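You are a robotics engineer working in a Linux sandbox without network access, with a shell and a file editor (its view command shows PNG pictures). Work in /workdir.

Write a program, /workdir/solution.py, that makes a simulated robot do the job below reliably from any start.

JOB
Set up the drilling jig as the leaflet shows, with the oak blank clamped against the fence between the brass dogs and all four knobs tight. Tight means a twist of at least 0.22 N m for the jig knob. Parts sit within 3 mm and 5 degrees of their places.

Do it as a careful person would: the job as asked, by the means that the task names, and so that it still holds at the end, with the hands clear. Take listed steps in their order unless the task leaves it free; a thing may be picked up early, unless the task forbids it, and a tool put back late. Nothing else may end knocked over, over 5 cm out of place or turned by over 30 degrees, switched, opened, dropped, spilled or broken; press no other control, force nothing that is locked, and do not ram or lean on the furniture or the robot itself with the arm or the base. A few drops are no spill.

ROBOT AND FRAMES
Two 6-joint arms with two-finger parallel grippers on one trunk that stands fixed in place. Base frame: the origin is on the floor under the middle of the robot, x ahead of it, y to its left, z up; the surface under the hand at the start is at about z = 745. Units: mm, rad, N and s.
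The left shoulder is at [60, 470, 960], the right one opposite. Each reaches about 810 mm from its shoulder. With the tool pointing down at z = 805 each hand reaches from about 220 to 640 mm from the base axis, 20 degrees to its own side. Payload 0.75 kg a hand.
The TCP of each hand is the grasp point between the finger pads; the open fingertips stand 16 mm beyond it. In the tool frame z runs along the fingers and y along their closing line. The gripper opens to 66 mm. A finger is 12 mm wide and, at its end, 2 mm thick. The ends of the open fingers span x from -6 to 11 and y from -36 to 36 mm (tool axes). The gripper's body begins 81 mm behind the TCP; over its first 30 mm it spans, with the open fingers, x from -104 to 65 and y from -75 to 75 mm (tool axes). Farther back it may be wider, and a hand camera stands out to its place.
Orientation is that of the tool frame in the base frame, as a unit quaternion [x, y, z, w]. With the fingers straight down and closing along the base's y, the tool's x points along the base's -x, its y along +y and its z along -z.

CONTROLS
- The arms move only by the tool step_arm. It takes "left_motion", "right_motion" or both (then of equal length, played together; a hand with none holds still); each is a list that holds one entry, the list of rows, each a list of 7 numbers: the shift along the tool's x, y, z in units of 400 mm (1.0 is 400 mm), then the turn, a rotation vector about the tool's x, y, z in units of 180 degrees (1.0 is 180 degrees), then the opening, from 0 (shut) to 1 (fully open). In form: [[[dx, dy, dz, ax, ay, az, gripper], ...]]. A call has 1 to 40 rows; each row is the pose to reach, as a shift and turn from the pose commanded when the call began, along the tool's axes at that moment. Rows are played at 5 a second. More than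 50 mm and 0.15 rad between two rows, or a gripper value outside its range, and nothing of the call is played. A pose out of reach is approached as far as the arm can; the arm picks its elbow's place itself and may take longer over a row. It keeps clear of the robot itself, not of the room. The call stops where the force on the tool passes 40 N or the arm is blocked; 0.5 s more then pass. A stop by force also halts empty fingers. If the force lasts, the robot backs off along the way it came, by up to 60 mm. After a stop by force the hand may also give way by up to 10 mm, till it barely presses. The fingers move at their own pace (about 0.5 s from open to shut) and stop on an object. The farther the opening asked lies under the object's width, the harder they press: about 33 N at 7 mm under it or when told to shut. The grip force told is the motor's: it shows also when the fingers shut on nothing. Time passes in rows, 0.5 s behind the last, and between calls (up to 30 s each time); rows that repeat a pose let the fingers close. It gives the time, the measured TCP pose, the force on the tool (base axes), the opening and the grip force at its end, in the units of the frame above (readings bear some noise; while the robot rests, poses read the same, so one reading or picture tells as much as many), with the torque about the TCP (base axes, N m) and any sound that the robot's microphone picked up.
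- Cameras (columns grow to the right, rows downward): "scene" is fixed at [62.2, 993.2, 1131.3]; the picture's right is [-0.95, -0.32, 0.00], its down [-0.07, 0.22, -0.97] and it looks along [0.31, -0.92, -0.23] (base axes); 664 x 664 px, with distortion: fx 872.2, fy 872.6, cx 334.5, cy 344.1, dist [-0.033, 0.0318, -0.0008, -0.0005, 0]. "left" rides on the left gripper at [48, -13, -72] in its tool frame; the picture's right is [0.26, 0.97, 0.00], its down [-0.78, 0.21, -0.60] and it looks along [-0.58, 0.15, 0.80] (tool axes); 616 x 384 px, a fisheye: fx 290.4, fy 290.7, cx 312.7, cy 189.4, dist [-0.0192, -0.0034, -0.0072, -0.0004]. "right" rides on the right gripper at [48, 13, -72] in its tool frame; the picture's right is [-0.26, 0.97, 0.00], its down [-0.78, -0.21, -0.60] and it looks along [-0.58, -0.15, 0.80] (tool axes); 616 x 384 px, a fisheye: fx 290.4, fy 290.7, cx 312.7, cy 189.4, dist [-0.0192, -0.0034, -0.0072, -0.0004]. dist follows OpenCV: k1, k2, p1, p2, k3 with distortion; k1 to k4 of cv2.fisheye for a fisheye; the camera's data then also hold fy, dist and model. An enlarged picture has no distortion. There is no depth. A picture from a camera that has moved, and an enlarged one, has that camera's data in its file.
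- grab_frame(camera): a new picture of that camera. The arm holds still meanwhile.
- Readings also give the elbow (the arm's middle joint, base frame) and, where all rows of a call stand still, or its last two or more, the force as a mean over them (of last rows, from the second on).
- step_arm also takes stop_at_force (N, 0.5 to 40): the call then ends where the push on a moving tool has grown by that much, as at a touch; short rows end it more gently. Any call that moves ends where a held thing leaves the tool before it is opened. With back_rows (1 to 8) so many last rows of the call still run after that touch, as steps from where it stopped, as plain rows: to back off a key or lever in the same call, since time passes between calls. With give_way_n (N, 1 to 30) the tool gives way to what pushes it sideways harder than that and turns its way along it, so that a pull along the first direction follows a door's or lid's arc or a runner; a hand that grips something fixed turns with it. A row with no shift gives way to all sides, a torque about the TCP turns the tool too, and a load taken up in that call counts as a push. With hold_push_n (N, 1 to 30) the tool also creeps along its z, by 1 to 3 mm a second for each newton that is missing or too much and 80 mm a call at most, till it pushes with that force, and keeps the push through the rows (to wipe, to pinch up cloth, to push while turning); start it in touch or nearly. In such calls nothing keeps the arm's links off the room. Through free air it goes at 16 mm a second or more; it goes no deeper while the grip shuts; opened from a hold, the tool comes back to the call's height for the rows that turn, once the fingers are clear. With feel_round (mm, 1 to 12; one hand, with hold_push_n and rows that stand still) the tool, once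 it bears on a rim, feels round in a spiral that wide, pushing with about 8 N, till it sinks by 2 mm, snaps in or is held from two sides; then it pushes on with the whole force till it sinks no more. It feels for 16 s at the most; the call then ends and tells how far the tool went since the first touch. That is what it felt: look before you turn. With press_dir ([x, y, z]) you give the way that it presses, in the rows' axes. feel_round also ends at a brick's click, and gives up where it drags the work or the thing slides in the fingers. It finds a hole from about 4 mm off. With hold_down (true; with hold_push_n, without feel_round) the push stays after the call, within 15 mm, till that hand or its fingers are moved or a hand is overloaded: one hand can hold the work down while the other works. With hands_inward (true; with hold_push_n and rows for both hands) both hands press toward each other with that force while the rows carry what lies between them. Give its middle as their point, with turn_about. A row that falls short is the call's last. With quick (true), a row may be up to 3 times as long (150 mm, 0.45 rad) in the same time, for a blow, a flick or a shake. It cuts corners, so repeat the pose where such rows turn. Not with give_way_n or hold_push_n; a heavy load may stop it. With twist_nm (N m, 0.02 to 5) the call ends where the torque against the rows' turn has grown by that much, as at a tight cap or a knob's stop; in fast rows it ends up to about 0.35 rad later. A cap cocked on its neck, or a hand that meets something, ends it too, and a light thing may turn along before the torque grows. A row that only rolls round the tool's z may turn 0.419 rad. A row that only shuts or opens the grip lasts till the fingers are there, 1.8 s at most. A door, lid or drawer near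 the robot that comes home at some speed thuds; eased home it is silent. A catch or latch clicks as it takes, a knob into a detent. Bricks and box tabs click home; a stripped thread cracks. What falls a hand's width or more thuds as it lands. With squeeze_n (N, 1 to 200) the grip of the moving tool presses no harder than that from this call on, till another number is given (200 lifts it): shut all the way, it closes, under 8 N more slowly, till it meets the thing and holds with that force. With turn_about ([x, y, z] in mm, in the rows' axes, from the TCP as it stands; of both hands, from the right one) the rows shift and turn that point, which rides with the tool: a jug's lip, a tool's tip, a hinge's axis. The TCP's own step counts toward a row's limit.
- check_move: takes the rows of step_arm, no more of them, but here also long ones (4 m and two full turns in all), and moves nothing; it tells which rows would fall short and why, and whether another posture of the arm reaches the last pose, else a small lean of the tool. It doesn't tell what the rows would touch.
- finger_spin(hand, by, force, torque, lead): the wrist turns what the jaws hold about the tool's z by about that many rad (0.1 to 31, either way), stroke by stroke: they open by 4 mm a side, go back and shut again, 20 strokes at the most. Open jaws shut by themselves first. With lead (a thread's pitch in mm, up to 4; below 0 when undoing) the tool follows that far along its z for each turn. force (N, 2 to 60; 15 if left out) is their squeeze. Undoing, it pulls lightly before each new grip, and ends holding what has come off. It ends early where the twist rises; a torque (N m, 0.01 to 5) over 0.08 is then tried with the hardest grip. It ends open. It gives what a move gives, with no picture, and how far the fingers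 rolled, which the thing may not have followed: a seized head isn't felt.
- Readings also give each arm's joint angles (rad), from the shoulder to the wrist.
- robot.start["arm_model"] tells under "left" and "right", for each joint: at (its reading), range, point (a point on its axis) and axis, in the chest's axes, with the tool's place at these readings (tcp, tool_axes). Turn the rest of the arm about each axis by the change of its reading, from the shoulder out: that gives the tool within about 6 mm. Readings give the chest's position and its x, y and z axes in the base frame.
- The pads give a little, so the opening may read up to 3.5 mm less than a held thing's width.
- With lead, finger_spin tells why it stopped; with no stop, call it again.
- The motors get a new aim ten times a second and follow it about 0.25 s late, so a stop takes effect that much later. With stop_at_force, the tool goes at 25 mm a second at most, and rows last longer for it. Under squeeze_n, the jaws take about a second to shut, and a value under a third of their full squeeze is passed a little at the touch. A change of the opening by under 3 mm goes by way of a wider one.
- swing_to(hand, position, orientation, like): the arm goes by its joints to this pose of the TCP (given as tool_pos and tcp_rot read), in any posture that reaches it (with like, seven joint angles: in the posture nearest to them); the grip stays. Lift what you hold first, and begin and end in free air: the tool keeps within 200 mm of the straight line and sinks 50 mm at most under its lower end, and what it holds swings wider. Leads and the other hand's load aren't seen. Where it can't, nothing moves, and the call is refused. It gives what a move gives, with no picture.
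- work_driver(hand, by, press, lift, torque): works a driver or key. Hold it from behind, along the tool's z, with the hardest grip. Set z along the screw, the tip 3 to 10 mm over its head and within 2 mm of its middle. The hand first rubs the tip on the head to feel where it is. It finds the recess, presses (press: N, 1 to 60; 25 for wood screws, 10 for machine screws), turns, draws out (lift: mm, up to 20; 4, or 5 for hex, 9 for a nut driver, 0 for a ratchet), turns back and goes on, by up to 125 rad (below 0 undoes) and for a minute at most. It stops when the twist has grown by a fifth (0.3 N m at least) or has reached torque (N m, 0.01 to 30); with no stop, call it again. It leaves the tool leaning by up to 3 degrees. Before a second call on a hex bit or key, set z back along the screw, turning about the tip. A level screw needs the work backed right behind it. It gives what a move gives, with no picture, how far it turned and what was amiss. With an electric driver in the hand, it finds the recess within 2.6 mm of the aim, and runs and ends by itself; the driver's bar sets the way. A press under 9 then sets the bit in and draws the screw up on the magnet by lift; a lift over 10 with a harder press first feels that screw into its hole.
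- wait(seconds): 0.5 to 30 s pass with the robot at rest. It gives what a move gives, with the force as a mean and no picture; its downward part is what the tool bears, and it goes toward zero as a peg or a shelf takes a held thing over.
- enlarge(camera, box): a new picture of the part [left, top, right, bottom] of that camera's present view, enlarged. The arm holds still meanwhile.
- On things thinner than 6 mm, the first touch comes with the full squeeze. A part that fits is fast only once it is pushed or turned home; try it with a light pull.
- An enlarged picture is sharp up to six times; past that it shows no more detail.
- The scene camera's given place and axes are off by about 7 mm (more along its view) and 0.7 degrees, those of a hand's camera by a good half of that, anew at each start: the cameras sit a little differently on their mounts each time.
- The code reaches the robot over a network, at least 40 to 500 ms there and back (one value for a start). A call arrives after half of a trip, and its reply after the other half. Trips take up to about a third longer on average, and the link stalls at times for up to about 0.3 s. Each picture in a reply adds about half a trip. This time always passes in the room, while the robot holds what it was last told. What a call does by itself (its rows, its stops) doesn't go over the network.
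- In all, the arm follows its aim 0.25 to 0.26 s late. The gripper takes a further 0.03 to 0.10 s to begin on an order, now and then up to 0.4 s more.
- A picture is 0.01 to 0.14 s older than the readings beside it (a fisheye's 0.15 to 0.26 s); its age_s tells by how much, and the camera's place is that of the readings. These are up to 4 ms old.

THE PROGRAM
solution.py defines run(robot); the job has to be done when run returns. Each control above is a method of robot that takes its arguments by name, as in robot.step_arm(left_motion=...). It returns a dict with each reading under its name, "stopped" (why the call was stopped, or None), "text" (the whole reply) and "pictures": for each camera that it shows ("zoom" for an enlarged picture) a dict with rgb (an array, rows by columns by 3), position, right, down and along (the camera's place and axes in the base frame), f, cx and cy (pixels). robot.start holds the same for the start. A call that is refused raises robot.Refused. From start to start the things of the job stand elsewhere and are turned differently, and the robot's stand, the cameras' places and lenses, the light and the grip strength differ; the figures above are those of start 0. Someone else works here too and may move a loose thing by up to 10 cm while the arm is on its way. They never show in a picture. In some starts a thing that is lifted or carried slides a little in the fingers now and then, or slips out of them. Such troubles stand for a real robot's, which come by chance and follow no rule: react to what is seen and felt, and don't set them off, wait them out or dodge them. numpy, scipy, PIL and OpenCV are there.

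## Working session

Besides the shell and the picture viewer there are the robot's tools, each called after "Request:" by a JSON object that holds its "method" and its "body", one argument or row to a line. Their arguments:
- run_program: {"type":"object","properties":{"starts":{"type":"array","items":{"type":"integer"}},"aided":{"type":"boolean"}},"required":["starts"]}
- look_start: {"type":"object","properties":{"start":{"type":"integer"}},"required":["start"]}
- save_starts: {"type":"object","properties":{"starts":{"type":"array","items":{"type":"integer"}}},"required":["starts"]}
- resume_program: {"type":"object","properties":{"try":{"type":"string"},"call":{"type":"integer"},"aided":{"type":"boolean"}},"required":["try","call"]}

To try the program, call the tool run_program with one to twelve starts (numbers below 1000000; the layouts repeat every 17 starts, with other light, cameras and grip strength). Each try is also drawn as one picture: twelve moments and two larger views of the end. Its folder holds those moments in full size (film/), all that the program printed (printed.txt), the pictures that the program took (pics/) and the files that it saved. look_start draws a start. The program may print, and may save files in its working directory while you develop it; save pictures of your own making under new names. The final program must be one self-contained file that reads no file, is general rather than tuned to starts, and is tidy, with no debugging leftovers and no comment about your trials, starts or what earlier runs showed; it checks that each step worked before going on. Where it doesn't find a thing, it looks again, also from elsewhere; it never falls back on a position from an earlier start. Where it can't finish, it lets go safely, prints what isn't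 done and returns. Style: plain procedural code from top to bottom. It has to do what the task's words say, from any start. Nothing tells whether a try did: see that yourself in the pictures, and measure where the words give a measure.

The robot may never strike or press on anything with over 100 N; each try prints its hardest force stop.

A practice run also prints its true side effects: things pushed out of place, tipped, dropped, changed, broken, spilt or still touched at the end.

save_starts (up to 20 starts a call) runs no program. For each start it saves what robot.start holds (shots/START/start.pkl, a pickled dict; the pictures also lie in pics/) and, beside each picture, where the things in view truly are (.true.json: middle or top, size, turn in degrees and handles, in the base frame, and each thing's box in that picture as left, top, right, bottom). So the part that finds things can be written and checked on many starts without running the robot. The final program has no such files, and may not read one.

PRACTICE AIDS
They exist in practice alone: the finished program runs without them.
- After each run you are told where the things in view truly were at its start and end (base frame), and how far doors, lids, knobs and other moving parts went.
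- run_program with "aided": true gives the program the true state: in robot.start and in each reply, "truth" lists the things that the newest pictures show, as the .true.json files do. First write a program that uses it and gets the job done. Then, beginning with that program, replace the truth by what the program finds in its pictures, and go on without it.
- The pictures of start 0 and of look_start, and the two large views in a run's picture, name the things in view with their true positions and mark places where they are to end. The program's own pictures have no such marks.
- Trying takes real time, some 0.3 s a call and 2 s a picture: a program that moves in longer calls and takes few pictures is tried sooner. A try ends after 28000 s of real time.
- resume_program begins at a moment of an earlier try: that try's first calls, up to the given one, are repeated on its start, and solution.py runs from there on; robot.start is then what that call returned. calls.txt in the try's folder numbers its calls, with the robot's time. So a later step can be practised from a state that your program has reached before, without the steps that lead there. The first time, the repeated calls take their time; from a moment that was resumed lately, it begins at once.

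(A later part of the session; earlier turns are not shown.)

Request:
{"method": "run_program", "body": {
  "starts": [0,1,16,2,13,5]
}}

```text
start 0: the program ran to its end; ended at 1679 s after 850 calls; force stops 0; side effects: none; picture: runs/023_start0/film.png
truly, at the start (base frame, mm): drilling jig plate middle [470.0, -170.0, 796.0], turned -90.0 degrees; square insert middle [450.0, 50.0, 765.0], turned -90.0 degrees; cherry fence middle [320.0, -170.0, 774.0], turned -90.0 degrees; oak blank middle [535.0, -450.0, 765.0], turned -90.0 degrees; brass dog middle [535.0, 40.0, 776.0], turned -90.0 degrees; blue heel post middle [388.0, 193.0, 778.0], turned 73.0 degrees; red clamp arm middle [410.0, -458.0, 763.0], turned 90.0 degrees; brass dog middle [535.0, 100.0, 776.0], turned -90.0 degrees; blue heel post middle [528.0, 165.0, 778.0], turned 71.0 degrees; red clamp arm middle [367.0, -590.0, 752.0], turned -90.0 degrees; wide washer middle [358.0, 40.0, 765.0], turned -90.0 degrees; wide washer middle [358.0, -380.0, 765.0], turned -90.0 degrees; wide washer middle [302.0, 40.0, 765.0], turned -90.0 degrees; wide washer middle [302.0, -380.0, 765.0], turned -90.0 degrees; jig knob middle [315.0, 110.0, 767.0], turned -90.0 degrees; jig knob middle [315.0, -450.0, 767.0], turned -90.0 degrees
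truly, at the end (base frame, mm): drilling jig plate middle [459.0, -171.0, 796.0], turned -89.0 degrees; square insert middle [488.0, -171.0, 777.0], turned -89.0 degrees; cherry fence middle [530.0, -170.0, 804.0], turned -89.0 degrees; oak blank middle [488.0, -170.0, 795.0], turned -91.0 degrees; brass dog middle [490.0, -261.0, 788.0], turned 0.0 degrees; blue heel post middle [390.0, -226.0, 790.0], turned 4.0 degrees; red clamp arm middle [436.0, -117.0, 811.0], turned -89.0 degrees; brass dog middle [488.0, -80.0, 788.0], turned 17.0 degrees; blue heel post middle [388.0, -117.0, 790.0], turned 44.0 degrees; red clamp arm middle [369.0, -586.0, 752.0], turned -90.0 degrees; wide washer middle [438.0, -227.0, 787.0], turned -55.0 degrees; wide washer middle [436.0, -116.0, 819.0], turned -79.0 degrees; jig knob middle [528.0, -50.0, 835.0], turned -140.0 degrees; jig knob middle [530.0, -290.0, 835.0], turned -103.0 degrees; jig knob middle [330.0, 192.0, 767.0], turned -173.0 degrees; jig knob middle [351.0, -519.0, 767.0], turned 83.0 degrees
Stopped at the right clamp washer: dev abort. Not done: right clamp washer, left clamp knob, right clamp knob.
fails [12, 14] calls 850 real 2437

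start 1: the program ran to its end; ended at 1533 s after 807 calls; force stops 0; side effects: none; picture: runs/023_start1/film.png
truly, at the start (base frame, mm): drilling jig plate middle [520.0, -220.0, 796.0], turned -90.0 degrees; square insert middle [500.0, 0.0, 765.0], turned -90.0 degrees; cherry fence middle [370.0, -220.0, 774.0], turned -90.0 degrees; oak blank middle [600.0, -509.0, 765.0], turned -72.0 degrees; brass dog middle [600.0, -26.0, 776.0], turned -128.0 degrees; blue heel post middle [571.0, 168.0, 778.0], turned -19.0 degrees; red clamp arm middle [510.0, -480.0, 763.0], turned 0.0 degrees; brass dog middle [581.0, 37.0, 776.0], turned -123.0 degrees; blue heel post middle [606.0, 121.0, 778.0], turned -33.0 degrees; red clamp arm middle [454.0, -480.0, 763.0], turned 0.0 degrees; wide washer middle [408.0, -10.0, 765.0], turned -90.0 degrees; wide washer middle [408.0, -430.0, 765.0], turned -90.0 degrees; wide washer middle [352.0, -10.0, 765.0], turned -90.0 degrees; wide washer middle [352.0, -430.0, 765.0], turned -90.0 degrees; jig knob middle [376.0, 59.0, 767.0], turned -86.0 degrees; jig knob middle [365.0, -500.0, 767.0], turned -90.0 degrees
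truly, at the end (base frame, mm): drilling jig plate middle [505.0, -226.0, 796.0], turned -87.0 degrees; square insert middle [535.0, -224.0, 777.0], turned -87.0 degrees; cherry fence middle [576.0, -222.0, 804.0], turned -87.0 degrees; oak blank middle [535.0, -223.0, 795.0], turned 92.0 degrees; brass dog middle [600.0, -26.0, 776.0], turned -128.0 degrees; red clamp arm middle [486.0, -282.0, 811.0], turned -87.0 degrees; brass dog middle [530.0, -133.0, 788.0], turned -9.0 degrees; blue heel post middle [438.0, -285.0, 790.0], turned -94.0 degrees; red clamp arm middle [481.0, -173.0, 811.0], turned -88.0 degrees; wide washer middle [546.0, -108.0, 794.0], turned 154.0 degrees; wide washer middle [568.0, -102.0, 823.0], turned -80.0 degrees; wide washer middle [480.0, -173.0, 819.0], turned -79.0 degrees; jig knob middle [569.0, -102.0, 835.0], turned -80.0 degrees; jig knob middle [582.0, -342.0, 835.0], turned -50.0 degrees; jig knob middle [385.0, 132.0, 767.0], turned -90.0 degrees; jig knob middle [381.0, -591.0, 767.0], turned 37.0 degrees
Stopped at the right clamp washer: dev abort. Not done: right clamp washer, left clamp knob, right clamp knob.
fails [7, 14] calls 807 real 2282

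start 16: the program ran to its end; ended at 2220 s after 989 calls; force stops 0; side effects: none; picture: runs/023_start16/film.png
truly, at the start (base frame, mm): drilling jig plate middle [520.0, -70.0, 796.0], turned -90.0 degrees; square insert middle [307.0, 27.0, 765.0], turned -166.0 degrees; cherry fence middle [370.0, -70.0, 774.0], turned -90.0 degrees; oak blank middle [568.0, -334.0, 765.0], turned 53.0 degrees; brass dog middle [585.0, 140.0, 776.0], turned -90.0 degrees; blue heel post middle [528.0, 119.0, 778.0], turned -45.0 degrees; red clamp arm middle [315.0, -325.0, 763.0], turned 180.0 degrees; brass dog middle [585.0, 200.0, 776.0], turned -90.0 degrees; blue heel post middle [563.0, 263.0, 778.0], turned -138.0 degrees; red clamp arm middle [454.0, -330.0, 763.0], turned 0.0 degrees; wide washer middle [408.0, 140.0, 765.0], turned -90.0 degrees; wide washer middle [408.0, -280.0, 765.0], turned -90.0 degrees; wide washer middle [352.0, 140.0, 765.0], turned -90.0 degrees; wide washer middle [352.0, -280.0, 765.0], turned -90.0 degrees; jig knob middle [365.0, 210.0, 767.0], turned -90.0 degrees; jig knob middle [373.0, -357.0, 767.0], turned -36.0 degrees
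truly, at the end (base frame, mm): drilling jig plate middle [507.0, -63.0, 796.0], turned -86.0 degrees; square insert middle [536.0, -61.0, 777.0], turned -176.0 degrees; cherry fence middle [577.0, -57.0, 804.0], turned -86.0 degrees; oak blank middle [538.0, -60.0, 795.0], turned 94.0 degrees; brass dog middle [531.0, 29.0, 788.0], turned -54.0 degrees; blue heel post middle [434.0, -13.0, 790.0], turned -40.0 degrees; red clamp arm middle [481.0, -10.0, 811.0], turned -86.0 degrees; brass dog middle [544.0, -150.0, 788.0], turned 169.0 degrees; blue heel post middle [441.0, -122.0, 790.0], turned -64.0 degrees; red clamp arm middle [490.0, -119.0, 811.0], turned -86.0 degrees; wide washer middle [482.0, -9.0, 819.0], turned -146.0 degrees; wide washer middle [489.0, -119.0, 819.0], turned -80.0 degrees; wide washer middle [569.0, 62.0, 823.0], turned 50.0 degrees; wide washer middle [585.0, -177.0, 823.0], turned -80.0 degrees; jig knob middle [569.0, 62.0, 835.0], turned 18.0 degrees; jig knob middle [585.0, -178.0, 835.0], turned -30.0 degrees
The jig is set up.
fails [] calls 989 real 3476

start 2: the program ran to its end; ended at 1027 s after 493 calls; force stops 0; side effects: none; picture: runs/023_start2/film.png
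truly, at the start (base frame, mm): drilling jig plate middle [470.0, -120.0, 796.0], turned -90.0 degrees; square insert middle [463.0, 84.0, 765.0], turned -178.0 degrees; cherry fence middle [320.0, -120.0, 774.0], turned -90.0 degrees; oak blank middle [535.0, -400.0, 765.0], turned -90.0 degrees; brass dog middle [535.0, 73.0, 776.0], turned 150.0 degrees; blue heel post middle [575.0, 135.0, 778.0], turned 145.0 degrees; red clamp arm middle [460.0, -380.0, 763.0], turned 0.0 degrees; brass dog middle [515.0, 161.0, 776.0], turned -80.0 degrees; blue heel post middle [353.0, 303.0, 767.0], turned -13.0 degrees; red clamp arm middle [404.0, -380.0, 763.0], turned 0.0 degrees; wide washer middle [358.0, 90.0, 765.0], turned -90.0 degrees; wide washer middle [358.0, -330.0, 765.0], turned -90.0 degrees; wide washer middle [302.0, 90.0, 765.0], turned -90.0 degrees; wide washer middle [302.0, -330.0, 765.0], turned -90.0 degrees; jig knob middle [315.0, 160.0, 767.0], turned -90.0 degrees; jig knob middle [307.0, -382.0, 767.0], turned -39.0 degrees
truly, at the end (base frame, mm): drilling jig plate middle [470.0, -120.0, 796.0], turned -90.0 degrees; square insert middle [499.0, -120.0, 785.0], turned -180.0 degrees; cherry fence middle [541.0, -119.0, 804.0], turned -90.0 degrees; oak blank middle [501.0, -120.0, 804.0], turned -90.0 degrees; brass dog middle [501.0, -30.0, 788.0], turned 169.0 degrees; blue heel post middle [400.0, -65.0, 790.0], turned 116.0 degrees; red clamp arm middle [460.0, -380.0, 763.0], turned 0.0 degrees; brass dog middle [500.0, -210.0, 788.0], turned 11.0 degrees; blue heel post middle [401.0, -174.0, 790.0], turned -75.0 degrees; red clamp arm middle [466.0, -246.0, 793.0], turned -82.0 degrees; wide washer middle [358.0, 90.0, 765.0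], turned -90.0 degrees; wide washer middle [358.0, -330.0, 765.0], turned -90.0 degrees; wide washer middle [302.0, 90.0, 765.0], turned -90.0 degrees; wide washer middle [302.0, -330.0, 765.0], turned -90.0 degrees; jig knob middle [315.0, 160.0, 767.0], turned -90.0 degrees; jig knob middle [307.0, -382.0, 767.0], turned -39.0 degrees
Stopped at the left clamp arm: dev abort. Not done: left clamp arm, right clamp arm, left clamp washer, right clamp washer, left clamp knob, right clamp knob.
fails [8, 11] calls 493 real 1634

start 13: the program ran to its end; ended at 1299 s after 581 calls; force stops 0; side effects: none; picture: runs/023_start13/film.png
truly, at the start (base frame, mm): drilling jig plate middle [453.0, -41.0, 796.0], turned -88.0 degrees; square insert middle [450.0, 150.0, 765.0], turned -90.0 degrees; cherry fence middle [320.0, -70.0, 774.0], turned -90.0 degrees; oak blank middle [535.0, -350.0, 765.0], turned -90.0 degrees; brass dog middle [554.0, 153.0, 776.0], turned 42.0 degrees; blue heel post middle [267.0, 268.0, 778.0], turned -17.0 degrees; red clamp arm middle [460.0, -330.0, 763.0], turned 0.0 degrees; brass dog middle [535.0, 200.0, 776.0], turned -90.0 degrees; blue heel post middle [552.0, 308.0, 778.0], turned 14.0 degrees; red clamp arm middle [404.0, -330.0, 763.0], turned 0.0 degrees; wide washer middle [358.0, 140.0, 765.0], turned -90.0 degrees; wide washer middle [358.0, -280.0, 765.0], turned -90.0 degrees; wide washer middle [302.0, 140.0, 765.0], turned -90.0 degrees; wide washer middle [302.0, -280.0, 765.0], turned -90.0 degrees; jig knob middle [315.0, 210.0, 767.0], turned -90.0 degrees; jig knob middle [315.0, -350.0, 767.0], turned -90.0 degrees
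truly, at the end (base frame, mm): drilling jig plate middle [448.0, -36.0, 796.0], turned -89.0 degrees; cherry fence middle [518.0, -35.0, 804.0], turned -89.0 degrees; oak blank middle [474.0, -34.0, 795.0], turned -93.0 degrees; brass dog middle [480.0, -125.0, 788.0], turned 132.0 degrees; blue heel post middle [378.0, 18.0, 790.0], turned 0.0 degrees; red clamp arm middle [426.0, 19.0, 811.0], turned -89.0 degrees; brass dog middle [477.0, 55.0, 788.0], turned -58.0 degrees; blue heel post middle [379.0, -91.0, 790.0], turned -32.0 degrees; red clamp arm middle [427.0, -91.0, 811.0], turned -89.0 degrees; wide washer middle [358.0, 140.0, 765.0], turned -90.0 degrees; wide washer middle [358.0, -280.0, 765.0], turned -90.0 degrees; wide washer middle [426.0, 19.0, 819.0], turned -114.0 degrees; wide washer middle [427.0, -91.0, 819.0], turned -66.0 degrees; jig knob middle [425.0, 19.0, 831.0], turned -122.0 degrees; jig knob middle [427.0, -91.0, 831.0], turned -97.0 degrees; jig knob middle [335.0, 282.0, 767.0], turned -90.0 degrees
The jig is set up.
fails [8] calls 581 real 1992

start 5: the program ran to its end; ended at 665 s after 328 calls; force stops 0; side effects: none; picture: runs/023_start5/film.png
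truly, at the start (base frame, mm): drilling jig plate middle [470.0, -70.0, 796.0], turned -90.0 degrees; square insert middle [448.0, 133.0, 765.0], turned -84.0 degrees; cherry fence middle [320.0, -70.0, 774.0], turned -90.0 degrees; oak blank middle [535.0, -350.0, 765.0], turned -90.0 degrees; brass dog middle [535.0, 140.0, 776.0], turned -90.0 degrees; blue heel post middle [384.0, 328.0, 778.0], turned -39.0 degrees; red clamp arm middle [460.0, -330.0, 763.0], turned 0.0 degrees; brass dog middle [535.0, 200.0, 776.0], turned -90.0 degrees; blue heel post middle [585.0, 183.0, 778.0], turned 73.0 degrees; red clamp arm middle [392.0, -411.0, 763.0], turned 179.0 degrees; wide washer middle [358.0, 140.0, 765.0], turned -90.0 degrees; wide washer middle [358.0, -280.0, 765.0], turned -90.0 degrees; wide washer middle [302.0, 140.0, 765.0], turned -90.0 degrees; wide washer middle [302.0, -280.0, 765.0], turned -90.0 degrees; jig knob middle [299.0, 205.0, 767.0], turned -40.0 degrees; jig knob middle [315.0, -350.0, 767.0], turned -90.0 degrees
truly, at the end (base frame, mm): drilling jig plate middle [470.0, -70.0, 796.0], turned -90.0 degrees; square insert middle [499.0, -70.0, 777.0], turned -89.0 degrees; cherry fence middle [540.0, -70.0, 804.0], turned 90.0 degrees; oak blank middle [535.0, -350.0, 765.0], turned -90.0 degrees; brass dog middle [500.0, 20.0, 788.0], turned -66.0 degrees; blue heel post middle [384.0, 328.0, 778.0], turned -39.0 degrees; red clamp arm middle [460.0, -330.0, 763.0], turned 0.0 degrees; brass dog middle [295.0, 21.0, 776.0], turned -178.0 degrees; blue heel post middle [585.0, 183.0, 778.0], turned 73.0 degrees; red clamp arm middle [392.0, -411.0, 763.0], turned 179.0 degrees; wide washer middle [358.0, 140.0, 765.0],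 turned -90.0 degrees; wide washer middle [358.0, -280.0, 765.0], turned -90.0 degrees; wide washer middle [302.0, 140.0, 765.0], turned -90.0 degrees; wide washer middle [302.0, -280.0, 765.0], turned -90.0 degrees; jig knob middle [299.0, 205.0, 767.0], turned -40.0 degrees; jig knob middle [315.0, -350.0, 767.0], turned -90.0 degrees
  set down [297.1  19.8 755.1] [ 2.1 -0.5 -0.9  0.2 -0.  -0.5]
fails [0, 7] calls 328 real 896
```

```bash
cd /workdir/runs; grep -c DRIFT 023*/out.txt; grep -v "^  plate\|^  found\|^calibrated" 023_start5/out.txt | cut -c1-175
```

```text
023_start0/out.txt:49
023_start1/out.txt:66
023_start13/out.txt:29
023_start16/out.txt:36
023_start2/out.txt:31
023_start5/out.txt:21
  DRIFT [-0.2  0.7  0.6]
  DRIFT [-0.4  1.   0.7]
  DRIFT [-0.7  0.6  0.4]
  DRIFT [-0.9  0.9  0.6]
  DRIFT [-0.9  0.5 -0.3]
  DRIFT [-1.6  0.9  0.4]
  DRIFT [-0.   0.8  0.2]
== insert [29.  0. 12.] left cost 3.1 staged call 57 119.5
pick insert left tilt 0 [451.2 130.4 755.7] [ 0.7 -0.1 -1.2] match 0.93 seen 1.00 fill 1.00
  miss [-0.9  0.8 -0.6] width 48.9
  grip [-0.2  0.5 -0.1 -0.5  0.1 -0.2] match 0.92 good 72 [0.1 0.1 0.2 0.4 0.2 0.1]
  set down [411.8  39.8 786. ] [ 0.7 -0.2 -1.1 -0.3  0.   0.2]
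== insert [29.  0. 12.] right cost 1.0  call 73 161.4
  DRIFT [-0.5  0.8 -0.3]
pick insert right tilt 15 [412.5  39.6 786. ] [ 0.1  0.6 -0.9] match 0.87 seen 1.00 fill 1.00
  miss [ 0.8 -0.5  1.1] width 48.7
  grip [-0.3  0.   0.8 -0.5  0.2  0. ] match 0.87 good 68 [0.2 0.1 0.3 0.3 0.2 0.2]
  dab 0 aim [0. 0. 0.] poised [ 0.4 -0.2 -0.1  0.5 -0.1] landed [ 0.4  0.2 -2.9 -0.2  0.5 -0.1] F 2.6
    stirred [ 0.8 -0.8 -7.5 -0.5  0.8 -0.2] F 0.7
  sink [ 2.2 -0.  -0.4 -0.3  0.2 -0.1] F [1.8, 1.9, 3.9]
  home [-0.2 -0.   0.2 -0.3 -0.  -0.1] match 1.00 good 68 fill 0.00
  home [-0.1 -0.1  0.2 -0.3 -0.3 -0. ] match 1.00 good 51 fill 0.00
  home [-0.2  0.1  0.3 -0.  -0.2  0. ] match 1.00 good 68 fill 0.00
STEP FAILED 0 insert GaveUp('it is not to be seen, or no hand can take it to its place')
== fence [70.  0. 30.] right cost 2.2  call 106 225.0
  DRIFT [-0.9  1.2  0.7]
pick fence right tilt 22 [323.2 -71.7 756. ] [ 1.2  1.7 -0.6] match 0.96 seen 0.59 fill 0.63
  miss [-0.6 -0.8 -0.4] width 27.3
== fence [70.  0. 30.] right cost 2.3  call 121 256.4
  DRIFT [-1.3  0.2  0. ]
pick fence right tilt 20 [325.1 -67.9 755.8] [ 0.4  0.4 -0.2] match 0.98 seen 0.69 fill 0.99
  miss [0.2 0.8 0.5] width 27.3
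  DRIFT [-1.  -0.3 -0.3]
  grip [-0.1  0.3  0.1  0.1 -0.2  0.2] match 1.00 good 53 [1.9 0.1 1.3 0.8 0.2 0.1]
  dab 0 aim [0. 0. 0.] poised [-0.4  0.2 -0.1 -0.   0.1] landed [ 0.6 -1.1 -8.7 -0.4  0.4  0. ] F -0.2
  sink [ 1.8 -0.9  1.1 -0.2  0.1 -0. ] F [5.7, 1.4, 5.8]
  home [ 0.7  0.1 -0.2 -0.1 -0.6 -0.1] match 0.99 good 84 fill 1.00
  overview [-0.6  0.3  0.   0.1  0.  -0. ] match 0.93 good 207
  fence [ 0.5 -0.2 -0.  -0.  -0.  -0.1] match 0.93
== dog [30.  90.2 10. ] left cost 2.0  call 142 308.2
pick dog left tilt 22 [538.7 137.2 755.7] [ 1.1 -0.4 -1.3] match 0.79 seen 1.00 fill 0.92
  miss [-0.4  0.8 -0.6] width 17.9
  grip [-0.5  0.5 -1.7 -0.2 -1.4  0.1] match 0.91 good 30 [0.2 0.1 0.3 0.4 0.5 1.5]
  dab 0 aim [0. 0. 0.] poised [ 0.   0.5  0.1 -0.3 -0. ] landed [-1.3  2.2  0.6  0.2 -0.1 -0.1] F 2.3
    stirred [-0.9  0.4 -5.5 -0.1 -0.3 -0.1] F 0.3
  sink [-0.  -0.3  4.7 -0.2 -0.3 -0.1] F [-5.4, 6.0, 0.2]
  sink [-0.9 -0.1  2.6  0.   0.1 -0.2] F [-2.6, 1.7, 4.2]
  DRIFT [ 0.6 -0.6  1.4]
  home [ 0.3 -0.3  1.2  0.3  0.1  0. ] match 0.69 good 22 fill 0.97
== dog [ 30.  -90.2  10. ] left cost 2.4 staged call 167 360.7
pick dog left tilt 5 [542.8 196.7 754. ] [-0.3  0.1 -0.4] match 0.43 seen 1.00 fill 0.79
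== dog [ 30.  -90.2  10. ] left cost 2.6 staged call 173 370.7
pick dog left tilt 8 [539.2 197.6 755.7] [-0.1 -0.2  0.2] match 0.48 seen 1.00 fill 0.76
  DRIFT [-1.1 -0.5  1.6]
  DRIFT [-1.1 -0.3 -0.4]
  DRIFT [-0.5  0.5 -0.4]
== dog [ 30.  -90.2  10. ] left cost 2.9 staged call 225 456.1
pick dog left tilt 15 [539.3 197.6 755.6] [ 0.5 -0.5 -1. ] match 0.65 seen 1.00 fill 0.84
  miss [ 0.5 -0.3 -0.4] width 17.7
  DRIFT [-0.4  0.6 -0.3]
  DRIFT [ 0.4 -0.4  0.6]
== dog [ 30.  -90.2  10. ] left cost 2.9 staged call 287 566.0
pick dog left tilt 10 [535.9 198.7 756. ] [3.3 4.9 0. ] match 0.53 seen 1.00 fill 0.86
  miss [0.2 0.4 0.6] width 17.8
  DRIFT [-0.6  0.9 -1. ]
  regrip? 0.16 3 -> 0.90 27 [-3.2  5.1 -2.9  0.4  1.2  0. ]
  grip [4.8 0.1 3.7 0.9 1.1 0.2] match 0.90 good 27 [0.1 0.1 0.6 0.3 0.3 2. ]
  set down [294.9  16.9 756. ] [ 2.3  2.3 -2.2 -0.   0.1  0.3]
== dog [ 30.  -90.2  10. ] right cost 0.4  call 303 604.3
  DRIFT [-0.6  0.5  0.1]
pick dog right tilt 0 [297.2  19.2 756. ] [-0.1  0.6 -0.9] match 0.90 seen 1.00 fill 0.76
  miss [-0.5 -0.7 -0.6] width 18.1
  DRIFT [-1.5 -0.2 -0.7]
  grip [ 0.3 -0.4  0.5  0.5  0.9 -0. ] match 1.00 good 24 [0.4 0.1 1.1 0.4 0.4 1.5]
STEP FAILED 7 dog Budget()
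Stopped at the right brass dog: dev abort. Not done: right brass dog, oak blank, left heel post, right heel post, left clamp arm, right clamp arm, left clamp washer, right cla
  DRIFT [-0.8  0.6 -0.1]
  grip [-0.5 -0.   0.5 -0.4 -0.5  0. ] match 0.96 good 27 [0.2 0.1 0.6 0.4 0.4 1.5]
  set down [297.1  19.8 755.1] [ 2.1 -0.5 -0.9  0.2 -0.  -0.5]
fails [0, 7] calls 328 real 896
```

```bash
cd /workdir/runs; grep -v "^  plate\|^  found\|^calibrated\|DRIFT" 023_start16/out.txt | grep -v "^  stroke\|^  home.*match \(0.[89]\|1\)" | cut -c1-150 | head -230
```

```text
== insert [29.  0. 12.] right cost 1.8  call 57 96.3
pick insert right tilt 15 [302.   26.4 754.8] [ 0.9  0.2 -0.4] match 0.90 seen 0.66 fill 1.00
  miss [-1.5 -0.9 -1.9] width 49.0
  grip [-0.3  0.8 -0.4  0.7 -0.4  0.1] match 0.87 good 67 [0.2 0.1 0.2 0.4 0.2 0.2]
  dab 0 aim [0. 0. 0.] poised [-0.4  0.7  0.3  0.2 -0.1] landed [ 1.   0.9 -3.4  0.4 -0.1  0. ] F 2.7
    stirred [ 0.9  1.  -9.1  0.2  0.3 -0.1] F 2.2
  sink [ 1.2  0.9 -1.1  0.1 -0.2  0.1] F [8.6, 7.0, 0.4]
== fence [70.  0. 30.] right cost 6.0  call 82 148.0
pick fence right tilt 30 [365.6 -70.5 754.8] [ 0.2 -0.6  0.5] match 1.00 seen 0.62 fill 1.00
  miss [-0.3  0.   0.4] width 27.8
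  grip [ 1.   0.3 -1.   1.   0.2  0.4] match 1.00 good 31 [1.8 0.6 0.4 0.9 0.3 0.1]
  dab 0 aim [0. 0. 0.] poised [ 1.2 -0.8 -0.  -0.1  0. ] landed [ 0.2 -0.7 -4.9 -0.3  0.3  0. ] F -0.9
  sink [ 3.   3.7 27.7  1.7 -0.5  0. ] F [-8.1, -7.1, 19.0]
  sink [ 3.2  5.6 24.9  1.8 -0.4 -0.2] F [-7.9, -6.4, 18.0]
  sink [ 3.3  6.2 24.4  1.8 -0.3 -0. ] F [-5.6, -6.8, 17.8]
  pressed left [-0.9  1.4 -1.4] [-4.4, 3.2, 7.7]
  overview [-0.6  1.2  0.   0.1  0.1 -0.1] match 0.98 good 239
  fence [ 0.6  0.5  0.   0.  -0.  -0. ] match 0.94
== washer [ 70. 120.  66.] left cost 3.7  call 126 238.7
pick washer left tilt 30 [402.3 139.7 763.7] [-1.2 -0.1 -1.1] match 0.82 seen 0.93 fill 0.94
  miss [-1.5  1.7  0.9] width 22.3
  regrip? 0.59 26 -> 0.56 28 [ 5.6 -3.9 -2.8 -6.  -5.6 -0.1]
  grip [-1.7 -1.3  0.4 -1.7  2.2  1. ] match 0.59 good 26 [1.2 0.2 0.6 0.9 0.8 1.5]
  dab 0 aim [0. 0. 0.] poised [ 0.5  0.7  0.2 -0.2  0.2] landed [ 0.1  0.9 -0.3  0.3 -0.1  0.1] F 4.9
    stirred [ 0.9 -0.5 -0.5 -0.3 -0.2  0.3] F 4.8
  regrip? 0.55 24 -> 1.00 42 [-0.9  2.8  2.   3.3 -5.9  0.7]
  grip [ 1.3  1.4 -3.5 -6.1 -4.7  3.3] match 1.00 good 42 [1.2 0.1 0.8 0.7 0.8 2. ]
  dab 1 aim [0. 0. 0.] poised [-0.3 -0.   0.3 -0.1  0. ] landed [-0.9  0.4 -3.8  0.4  0.   0.1] F 3.2
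    stirred [-0.3 -0.6 -3.8  0.1  0.   0. ] F 3.6
  dab 2 aim [-0.5 -0.6  0. ] poised [-0.1  0.1 -0.   0.1 -0.1] landed [-1.  -0.1 -3.9  0.2  0.3 -0.1] F 2.8
    stirred [ 0.1 -0.6 -3.9  0.2  0.2 -0.2] F 3.6
  grip [-0.1  0.2  0.3 -1.2  0.8  0.6] match 0.93 good 38 [1.  0.1 0.6 0.6 0.7 1.5]
  dab 3 aim [1.  0.1 0. ] poised [-0.2  0.3 -0.1  0.1  0. ] landed [ 0.3  0.3 -1.2 -0.   0.1 -0.1] F 0.7
    stirred [ 1.  -0.1 -3.4 -0.   0.  -0.1] F 4.6
  dab 4 aim [-1.   0.7  0. ] poised [-0.2 -0.2 -0.2  0.1 -0.1] landed [-0.8  0.5 -2.4 -0.2 -0.  -0.2] F 2.4
    stirred [ 0.3  0.6 -3.4 -0.3 -0.1  0.1] F 4.3
  grip [-0.2  0.   0.4 -0.2  0.   0.1] match 0.95 good 40 [0.9 0.1 0.5 0.6 0.6 1.5]
  dab 5 aim [ 0.3 -1.4  0. ] poised [-0.1  0.3 -0.6  0.1  0.1] landed [-0.1 -0.7 -3.3 -0.4  0.3  0. ] F 2.5
    stirred [ 0.8 -1.  -3.8 -0.5  0.3 -0.1] F 6.5
  dab 6 aim [0.8 1.4 0. ] poised [-0.2 -0.1 -0.1 -0.1 -0.2] landed [ 1.7  1.   0.1 -0.1 -0.2 -0.4] F 3.3
    stirred [ 3.4 -0.7  0.1 -0.8 -0.2  0.3] F 5.8
  grip [-0.4  0.1  0.5 -0.3  2.8  0. ] match 0.88 good 37 [1.  0.1 0.6 0.6 0.6 1.5]
  dab 7 aim [-1.7 -0.5  0. ] poised [ 1.  -0.2 -0.3 -0.2  0.1] landed [-0.4 -0.5 -0.9 -0.4 -0.3  0.2] F 2.6
    stirred [ 0.1 -0.1 -3.9 -0.3 -0.   0.1] F 3.2
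  dab 8 aim [ 1.7 -0.8  0. ] poised [ 0.2 -0.  -0.5 -0.7  0. ] landed [ 1.9 -0.7 -0.6 -0.6 -0.8  0. ] F 4.4
    stirred [ 1.3 -1.2 -3.8 -0.7 -0.6  0.1] F 4.8
  grip [-0.4  0.1  0.6 -0.5  5.9  0. ] match 0.98 good 40 [1.2 0.1 0.5 0.5 0.5 1.5]
  dab 9 aim [-0.8  1.9  0. ] poised [ 0.   0.3 -0.  -0.2  0.2] landed [-0.2  1.8 -0.4 -0.2 -0.4  0.1] F 5.0
    stirred [ 1.3  0.9 -0.6 -0.5 -0.4  0.3] F 4.7
  dab 10 aim [-0.7 -2.   0. ] poised [-0.1 -0.1 -1.2  0.3 -0.1] landed [ 0.5 -1.6 -3.  -1.   0.1  0.1] F 2.4
    stirred [ 0.7 -2.  -2.9 -1.1  0.5  0.1] F 3.2
  grip [ 0.1 -0.  -0.2 -0.3 -1.2  0.3] match 0.98 good 41 [1.1 0.1 0.5 0.5 0.5 1.5]
  dab 11 aim [2.  1.1 0. ] poised [ 0.6 -0.2 -0.1 -0.3 -0. ] landed [ 2.2  0.2 -2.1 -0.3 -0.1 -0. ] F 4.3
    stirred [ 3.3  0.  -1.9 -0.3 -0.1  0.2] F 4.6
  grip [-0.1  0.   0.2 -0.5  0.9  0.3] match 0.80 good 28 [1.2 0.1 0.5 0.6 0.6 1.5]
  set down [401.1 139.6 762.6] [-2.7  3.2  2.4 -0.8 -0.3 -0.1]
== washer [ 70. 120.  66.] left cost 3.7  call 240 452.4
pick washer left tilt 30 [346.6 139.5 764. ] [-1.1 -0.3 -0.9] match 0.75 seen 1.00 fill 0.94
  miss [-0.5  0.3  0.4] width 22.8
  grip [-1.   0.2 -0.6 -2.6 -0.1  1.5] match 0.83 good 34 [1.1 0.2 0.6 0.7 0.7 1.5]
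  dab 0 aim [0. 0. 0.] poised [-0.9 -0.3  0.1  0.2 -0.1] landed [ 0.  -0.5 -4.3  0.2  0.2 -0.1] F 1.4
  sink [ 1.6 -1.1  1.4 -0.5 -0.1  0.4] F [3.1, -2.2, 7.2]
== washer [  70. -120.   66.] right cost 1.5  call 260 485.8
pick washer right tilt 8 [ 348.9 -280.3  763.8] [ 0.8  0.1 -0.4] match 0.94 seen 1.00 fill 0.99
  miss [-0.6  0.2  0.1] width 21.9
  regrip? 0.79 22 -> 0.86 24 [-0.5 -0.2  0.7  0.5  0.9  0. ]
  grip [-1.1  0.9 -0.4 -0.8 -1.9  0.1] match 0.79 good 22 [0.6 0.2 0.9 1.2 1.4 1.5]
  dab 0 aim [0. 0. 0.] poised [ 0.2 -0.6  0.1  0.1 -0.1] landed [-0.6 -0.9 -5.8 -0.1  0.5 -0. ] F 1.4
  sink [-0.2 -1.2 -1.8 -0.2  0.2 -0.1] F [8.1, 3.6, 3.8]
== knob [ 70. 120.  68.] left cost 3.2  call 282 522.3
pick knob left tilt 30 [359.1 209.4 755.5] [ 0.1  0.1 -0.5] match 1.00 seen 0.98 fill 0.67
  miss [-0.3  1.   1.1] width 34.4
  grip [-0.5  0.1  0.7  0.1  0.3  0. ] match 0.96 good 72 [0.3 0.3 0.3 0.8 0.8 0.3]
  dab 0 aim [0. 0. 0.] poised [-1.1  0.9  0.1  0.4 -0. ] landed [-0.8  1.  -1.6  0.1  0.3 -0. ] F 1.2
    stirred [-0.3 -0.4 -5.3  0.1  0.4 -0.3] F 5.3
  turned [ -0.5  -3.3  -1.9  -0.3  -0.3 -40.4] [-7.6, 5.2, 1.6]
  pulled [  3.1  -5.6  11.3  -0.6  -1.5 -40.5] [8.2, -6.7, -2.2]
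  grip [ 0.7  0.2 -0.2  1.2  1.9  0.6] match 0.84 good 63 [0.4 0.3 0.3 0.8 1.  0.4]
  dab 0 aim [0. 0. 0.] poised [-0.1 -0.3 -0.1  0.3 -0.2] landed [ 0.  -0.1 -1.7 -0.   0.3 -0.2] F 3.5
    stirred [ 2.4 -0.8 -2.5 -0.1 -0.2 -0.2] F 6.5
  turned [ 10.5   7.7  -4.5   0.4  -0.8 -39. ] [-6.7, 5.9, -0.1]
  pulled [ 11.7   7.    3.6   0.2  -1.3 -39.2] [3.5, -2.6, -3.0]
  grip [ 0.4 -0.7 -0.3  1.5  0.4 -0.2] match 0.96 good 72 [0.3 0.2 0.3 0.6 0.7 0.3]
  dab 0 aim [0. 0. 0.] poised [ 0.   0.5 -0.   0.4  0.3] landed [ 1.5 -0.2 -1.8 -0.1  0.1  0.2] F 3.1
  turned [  2.5  -1.5  -1.8  -0.1  -0.4 -39.5] [-5.7, 4.6, 1.4]
  pulled [  3.9  -2.6   6.5  -0.3  -1.1 -39.5] [6.1, -3.8, -1.6]
  grip [ 0.9 -0.   0.2 -0.2  3.8  0.1] match 0.91 good 67 [0.3 0.2 0.3 0.6 0.7 0.3]
  set down [359.2 209.5 755. ] [ 0.7  0.6 -0.9  0.2  0.2 -0.2]
== knob [ 70. 120.  68.] left cost 3.2  call 332 671.2
pick knob left tilt 30 [359.9 210.1 755. ] [-0.4 -0.2  0.2] match 0.94 seen 1.00 fill 0.40
  miss [-0.1 -0.5  0.1] width 34.5
  regrip? 0.76 71 -> 0.82 75 [ 0.9  0.1 -0.2  0.3 -1.2  0. ]
  grip [-0.5  0.2  0.7 -0.1 -0.5 -0.1] match 0.76 good 71 [0.3 0.3 0.2 0.3 0.4 0.5]
  dab 0 aim [0. 0. 0.] poised [-0.3 -0.2 -0.1  0.4  0. ] landed [ 0.1 -0.  -4.3  0.1  0.4 -0.1] F 0.3
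  turned [  0.1  -0.8  -4.4   0.3   0.2 -40.1] [-9.7, 6.8, 1.4]
  pulled [ -0.2  -0.6  -4.    0.4   0.3 -40.2] [6.7, -5.4, -7.1]
tighten left tilt 45 window 95 call 353
  home [  0.5   0.2   0.3  -1.7  -1.4 -25.1] match 0.67 good 80 fill 0.92
   above 6.6 slip 6 turned 6.7  
  home [ 0.2  0.3 -2.  -0.3  0.2 -6.6] match 0.65 good 77 fill 0.90
   above 4.6 slip 0 turned 13.3  
  home [ 0.1  0.8 -0.3 -2.4 -0.2 -0.7] match 0.63 good 75 fill 0.90
   above 4.4 slip 0 turned 20.0  
  home [ 0.8 -0.  -2.  -1.3 -0.3 -0.2] match 0.64 good 78 fill 0.88
   above 2.4 slip 1 turned 26.7  
  home [ 0.2  0.6 -1.4 -0.4  0.3 -2.7] match 0.67 good 81 fill 0.89
   above 0.9 slip -0 turned 33.3  
  home [ 0.2  1.1  0.1 -1.8  0.   0.8] match 0.70 good 83 fill 0.87
   above 1.0 slip 1 turned 36.6  
# 416 STOPPED stopped in row 11 (left hand): the torque grew by the amount asked; the commanded pose is now the measured one stopped in row 11 (left h
  home [-1.7  0.6 -0.1 -0.7 -1.6  4.1] match 0.60 good 71 fill 0.92
   above 0.9 slip 2 turned 38.9 stiff 
  home [-1.6  1.1  0.1 -0.1 -1.6 -5.1] match 0.66 good 79 fill 0.94
   above 1.0 slip 7 turned 39.9  
# 425 STOPPED stopped in row 13 (left hand): the torque grew by the amount asked; the commanded pose is now the measured one stopped in row 13 (left h
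  home [-1.4  1.  -0.1 -0.7 -1.5 -5.5] match 0.61 good 73 fill 0.94
   above 0.9 slip 3 turned 40.7 stiff 
  home [-2.1  2.   0.2 -1.5 -1.3 -7.4] match 0.69 good 83 fill 0.91
   above 1.1 slip 5 turned 41.7  
# 434 STOPPED stopped in row 8 (left hand): the torque grew by the amount asked; the commanded pose is now the measured one stopped in row 8 (left han
  home [-2.1 -0.3 -0.3 -0.1 -2.4  0.6] match 0.69 good 82 fill 0.91
   above 0.8 slip 15 turned 42.2 stiff 
  home [-0.3  0.5 -1.  -0.   0.3 -0.1] match 0.61 good 75 fill 0.93
   above -0.2 slip 12 turned 43.2 stiff 
  home [-0.5  1.1  0.9 -0.4 -1.4 -3.4] match 0.59 good 71 fill 0.92
   above 0.7 slip 8 turned 44.2 stiff 
  home [-1.4  1.4  0.3 -2.2 -0.6 -1.1] match 0.59 good 71 fill 0.91
   above 1.0 slip 11 turned 45.2 stiff TIGHT
  overview [-0.6  0.5 -0.   0.   0.   0.1] match 0.96 good 204
  fence [ 0.  -0.2 -0.  -0.  -0.  -0. ] match 0.94
== knob [  70. -120.   68.] right cost 1.0  call 454 985.1
pick knob right tilt 15 [ 370.4 -357.3  755.3] [-0.3  0.1 -0. ] match 0.94 seen 1.00 fill 0.76
  miss [-0.7  1.6  0.1] width 33.9
  grip [ 0.1  0.9 -0.1  0.4  0.2  0.1] match 0.84 good 70 [0.3 0.2 0.2 0.4 0.4 0.4]
  dab 0 aim [0. 0. 0.] poised [-0.3  0.3 -0.  -0.2  0.3] landed [-0.1 -0.8 -3.6 -0.  -0.2  0.2] F 2.7
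  turned [  0.4   0.2  -4.1   0.3  -0.4 -39.4] [-9.2, -6.0, 3.2]
  pulled [  0.3   0.2  -4.    0.3  -0.4 -39.4] [6.0, 3.0, -1.3]
tighten right tilt 22 window 130 call 473
   above 5.2 slip 1 turned 9.1  
   above 3.5 slip -1 turned 18.2  
  home [ 0.2 -0.4 -1.6 -0.8 -0.1  1.3] match 0.74 good 79 fill 0.62
   above 1.9 slip -0 turned 27.3  
  home [ 0.5 -0.4 -0.9 -0.7 -0.5  0.1] match 0.78 good 84 fill 0.57
   above 1.0 slip -0 turned 31.8  
  home [ 0.3 -0.4 -0.8 -0.8 -0.1  0.3] match 0.77 good 83 fill 0.64
   above 0.2 slip -0 turned 36.4  
# 522 STOPPED stopped in row 14 (right hand): the torque grew by the amount asked; the commanded pose is now the measured one stopped in row 14 (right
  home [ 0.3 -0.1 -0.3  0.3 -0.7 10.5] match 0.79 good 84 fill 0.91
   above -0.1 slip -0 turned 39.7 stiff 
   above -0.0 slip 6 turned 40.7 stiff TIGHT
  overview [-0.1 -0.2  0.5  0.   0.1 -0.1] match 0.94 good 195
  fence [ 0.1  0.  -0.   0.   0.  -0. ] match 1.00
== dog [30.  90.2 10. ] left cost 2.4  call 534 1235.5
pick dog left tilt 22 [579.6 140.4 755.5] [ 1.7 -0.4 -1.2] match 0.96 seen 1.00 fill 0.98
  miss [-4.1  1.3  1.1] width 17.7
  regrip? 0.76 19 -> 0.89 24 [-0.3  0.1 -0.2 -0.2  4.   0.1]
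  grip [-0.1  0.3  0.8 -0.1  1.9  0.1] match 0.76 good 19 [0.5 0.2 0.7 0.7 0.8 1.5]
  dab 0 aim [0. 0. 0.] poised [-1.4  0.4 -0.2  0.8 -0. ] landed [-2.3  1.8 -2.5  0.2  1.1  0. ] F 0.6
    stirred [ 0.7  0.9 -3.5 -0.1  0.5 -0. ] F 4.3
  regrip? 0.57 20 -> 1.00 28 [-2.8 -0.4  3.1  0.3  5.7  0. ]
  grip [ 3.7  0.4 -4.8 -1.   5.7  0.4] match 1.00 good 28 [0.4 0.2 0.5 0.8 2.4 2. ]
  dab 1 aim [0. 0. 0.] poised [-0.2  1.7  0.2 -0.   0.2] landed [ 0.3  0.8 -1.5  0.  -0.2  0. ] F 2.5
    stirred [-1.2  0.8 -7.   0.2  0.1 -0.1] F 0.6
  sink [-0.1  0.1  1.8  0.1 -0.1 -0.1] F [-0.7, 0.2, 3.0]
  pressed left [ 5.6 -3.2 -0.1] [-6.1, 5.3, 7.7]
  pressed left [ 2.4 -0.2 -0.7] [-5.0, 5.2, 10.4]
== dog [ 30.  -90.2  10. ] left cost 3.7 staged call 593 1343.8
pick dog left tilt 8 [578.9 200.3 756. ] [ 0.8 -0.1 -0.6] match 0.65 seen 1.00 fill 0.81
  miss [ 1.3 -1.6  1.9] width 17.7
  grip [-0.4  0.1  1.  -0.3 -0.4  0. ] match 0.96 good 26 [0.2 0.1 0.4 0.4 0.4 1.5]
  set down [322.2  36.7 756. ] [ 2.5  1.2 -1.2 -0.1 -0.8 -0.1]
== dog [ 30.  -90.2  10. ] right cost 1.5  call 607 1369.5
pick dog right tilt 15 [324.7  37.9 756. ] [-0.4  2.2 -1.3] match 0.92 seen 1.00 fill 0.89
  miss [-0.7 -1.2  0.3] width 18.2
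  grip [ 0.4  0.7  1.6 -1.1  3.8  0.3] match 0.90 good 27 [0.3 0.1 0.4 0.4 0.4 1.5]
  dab 0 aim [0. 0. 0.] poised [-0.7  0.3  0.1  0.2 -0.1] landed [-1.1  1.  -1.3  0.2  0.4 -0.1] F 3.3
    stirred [-0.2  0.7 -1.6 -0.   0.2 -0.2] F 4.3
  regrip? 0.72 18 -> 0.88 23 [-1.5  0.3  3.2 -1.9 -5.1 -0.1]
  grip [ 1.   0.5 -4.3  1.5 -4.5 -0.4] match 0.88 good 23 [0.3 0.1 0.7 0.6 0.5 2. ]
  dab 1 aim [0. 0. 0.] poised [-0.1  0.3  0.2  0.   0.1] landed [-0.1  0.5 -3.5  0.1  0.   0.2] F 0.6
    stirred [-0.9  0.  -7.4 -0.2  0.4 -0.1] F 0.5
  sink [ 0.3  0.6  2.9  0.1  0.  -0.2] F [-1.4, -0.1, 9.5]
  pressed right [-0.2 -0.2 -1.4] [-6.3, -4.1, 9.9]
== blank [31.  0. 30.] right cost 3.0  call 645 1440.6
pick blank right tilt 15 [ 565.1 -333.4  755.6] [0.2 0.4 0.2] match 0.99 seen 0.68 fill 1.00
  miss [-0.3  1.2  0.3] width 49.2
  grip [-1.   1.1 -0.5  0.2 -0.  -0.1] match 0.98 good 49 [0.6 0.1 0.4 0.4 0.4 0.1]
  dab 0 aim [0. 0. 0.] poised [ 0.3  0.2  0.1  0.2 -0.2] landed [-0.9 -1.1 -5.2 -0.2  0.5 -0.3] F 0.4
  sink [-0.4 -1.  -0.7 -0.   0.1 -0.2] F [-0.6, 1.1, -0.1]
  pushed right tilt 8 [11.   4.4 40.6] [-9.8, -6.8, 1.4]
  pushed right tilt 8 [10.8 -0.3 37.3] [-9.2, -6.7, 1.3]
== post [-70.  55.  12.] left cost 0.7  call 679 1499.7
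pick post left tilt 8 [522.8 119.1 755.4] [ 0.6 -0.6  0.3] match 0.88 seen 1.00 fill 1.00
  miss [-1.2 -0.2 -0.7] width 15.0
  grip [-3.  -0.2 -2.2  0.7  0.2 -0.1] match 0.88 good 28 [0.5 0.2 0.8 0.4 0.5 1.5]
  dab 0 aim [0. 0. 0.] poised [ 1.4  0.5  0.1 -0.   0.1] landed [ 1.7  0.5 -3.   0.5  0.3  0.3] F 3.6
    stirred [-0.1  0.4 -0.8  0.6  0.9 -0. ] F 0.5
  grip [ 0.4  0.1 -0.1  0.1  1.1 -0. ] match 0.93 good 27 [0.4 0.1 0.9 0.4 0.8 1.5]
  dab 1 aim [0. 0. 0.] poised [-0.2 -0.5  0.2  0.3  0.1] landed [ 0.3 -0.3 -3.2  0.5  0.4  0.2] F 1.1
    stirred [-0.1  0.3 -6.   0.7  0.6  0.2] F 0.4
  sink [ 0.4 -0.2  1.5  0.   0.1  0. ] F [6.4, -8.5, -1.4]
  home [-0.1 -0.   1.2 -0.8 -0.   0. ] match 0.70 good 32 fill 0.99
== post [-70. -55.  12.] left cost 3.6  call 712 1555.1
pick post left tilt 37 [556.8 263.3 756.2] [-0.2 -1.1 -0.9] match 0.75 seen 1.00 fill 1.00
  miss [ 2.1 -0.6  1.5] width 14.6
  grip [-0.1  0.1 -0.1  0.3 -0.5 -0.2] match 1.00 good 23 [0.6 0.1 0.4 0.7 2.3 1.5]
  dab 0 aim [0. 0. 0.] poised [0.6 0.4 0.3 0.1 0.1] landed [ 0.4 -0.5 -1.5  0.3  0.2  0.1] F 4.3
    stirred [ 0.4 -0.5 -5.3  0.5  0.3 -0.1] F 2.4
  sink [ 1.4 -1.6 -0.5 -0.1 -0.2 -0.2] F [1.4, -3.2, 6.3]
  home [-0.  -0.1 -0.  -0.7  0.9  0. ] match 0.70 good 32 fill 0.99
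== arm [-22.  55.  48.] right cost 1.6  call 735 1599.4
pick arm right tilt 15 [ 312.  -325.7  755.4] [ 0.3 -0.5 -0.3] match 0.96 seen 0.81 fill 1.00
  miss [-0.9 -0.8  0.6] width 23.1
  grip [ 0.4  1.  -0.8  0.4  0.1 -0. ] match 0.91 good 50 [0.1 0.2 0.2 0.9 0.2 0.1]
  dab 0 aim [0. 0. 0.] poised [-0.3 -0.3  0.2 -0.  -0.1] landed [-0.3 -1.1 -1.6  0.2 -0.  -0.1] F 1.0
    stirred [-0.3 -0.8 -9.6  0.2  0.1  0.1] F 0.2
  sink [-0.2 -0.8  2.   0.2 -0.1 -0.2] F [-0.6, -2.2, 0.8]
  dab 0 aim [0. 0. 0.] poised [-0.2 -0.4  0.7 -0.2  0.2] landed [ 0.1 -0.5 -0.2  0.9 -0.4  0.3] F 1.2
    stirred [ 0.  -0.5 -6.9  0.9 -0.3  0.4] F 1.5
  sink [-0.  -0.8  1.   0.1 -0.1 -0.1] F [-4.7, -6.5, 0.3]
== arm [-22. -55.  48.] right cost 0.7  call 763 1652.5
pick arm right tilt 0 [ 451.3 -329.9  755.5] [ 0.4 -0.5  0.2] match 0.96 seen 0.80 fill 1.00
  miss [ 0.1 -1.2 -1.4] width 23.6
  grip [ 0.3  0.9 -0.8  0.8 -0.2  0.1] match 0.92 good 44 [0.2 0.2 0.3 0.9 0.2 0.1]
  dab 0 aim [0. 0. 0.] poised [1.1 0.5 0.3 0.1 0. ] landed [ 1.  -0.5 -5.8 -0.2  0.3  0.1] F -0.5
  sink [ 1.9  0.  -0.  -0.   0.   0.1] F [0.6, -0.3, 1.9]
  dab 0 aim [0. 0. 0.] poised [ 0.6 -1.1 -0.5  0.7  0. ] landed [ 1.9 -0.6  1.4 -0.5  0.5  0.1] F 7.7
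    stirred [ 1.1 -0.3 -7.2 -0.7  1.1  0.1] F 0.4
  sink [ 1.8  0.   0.5  0.  -0.1  0.1] F [4.9, 3.5, 0.3]
== washer [-22.  55.  62.] left cost 2.6  call 792 1708.4
```

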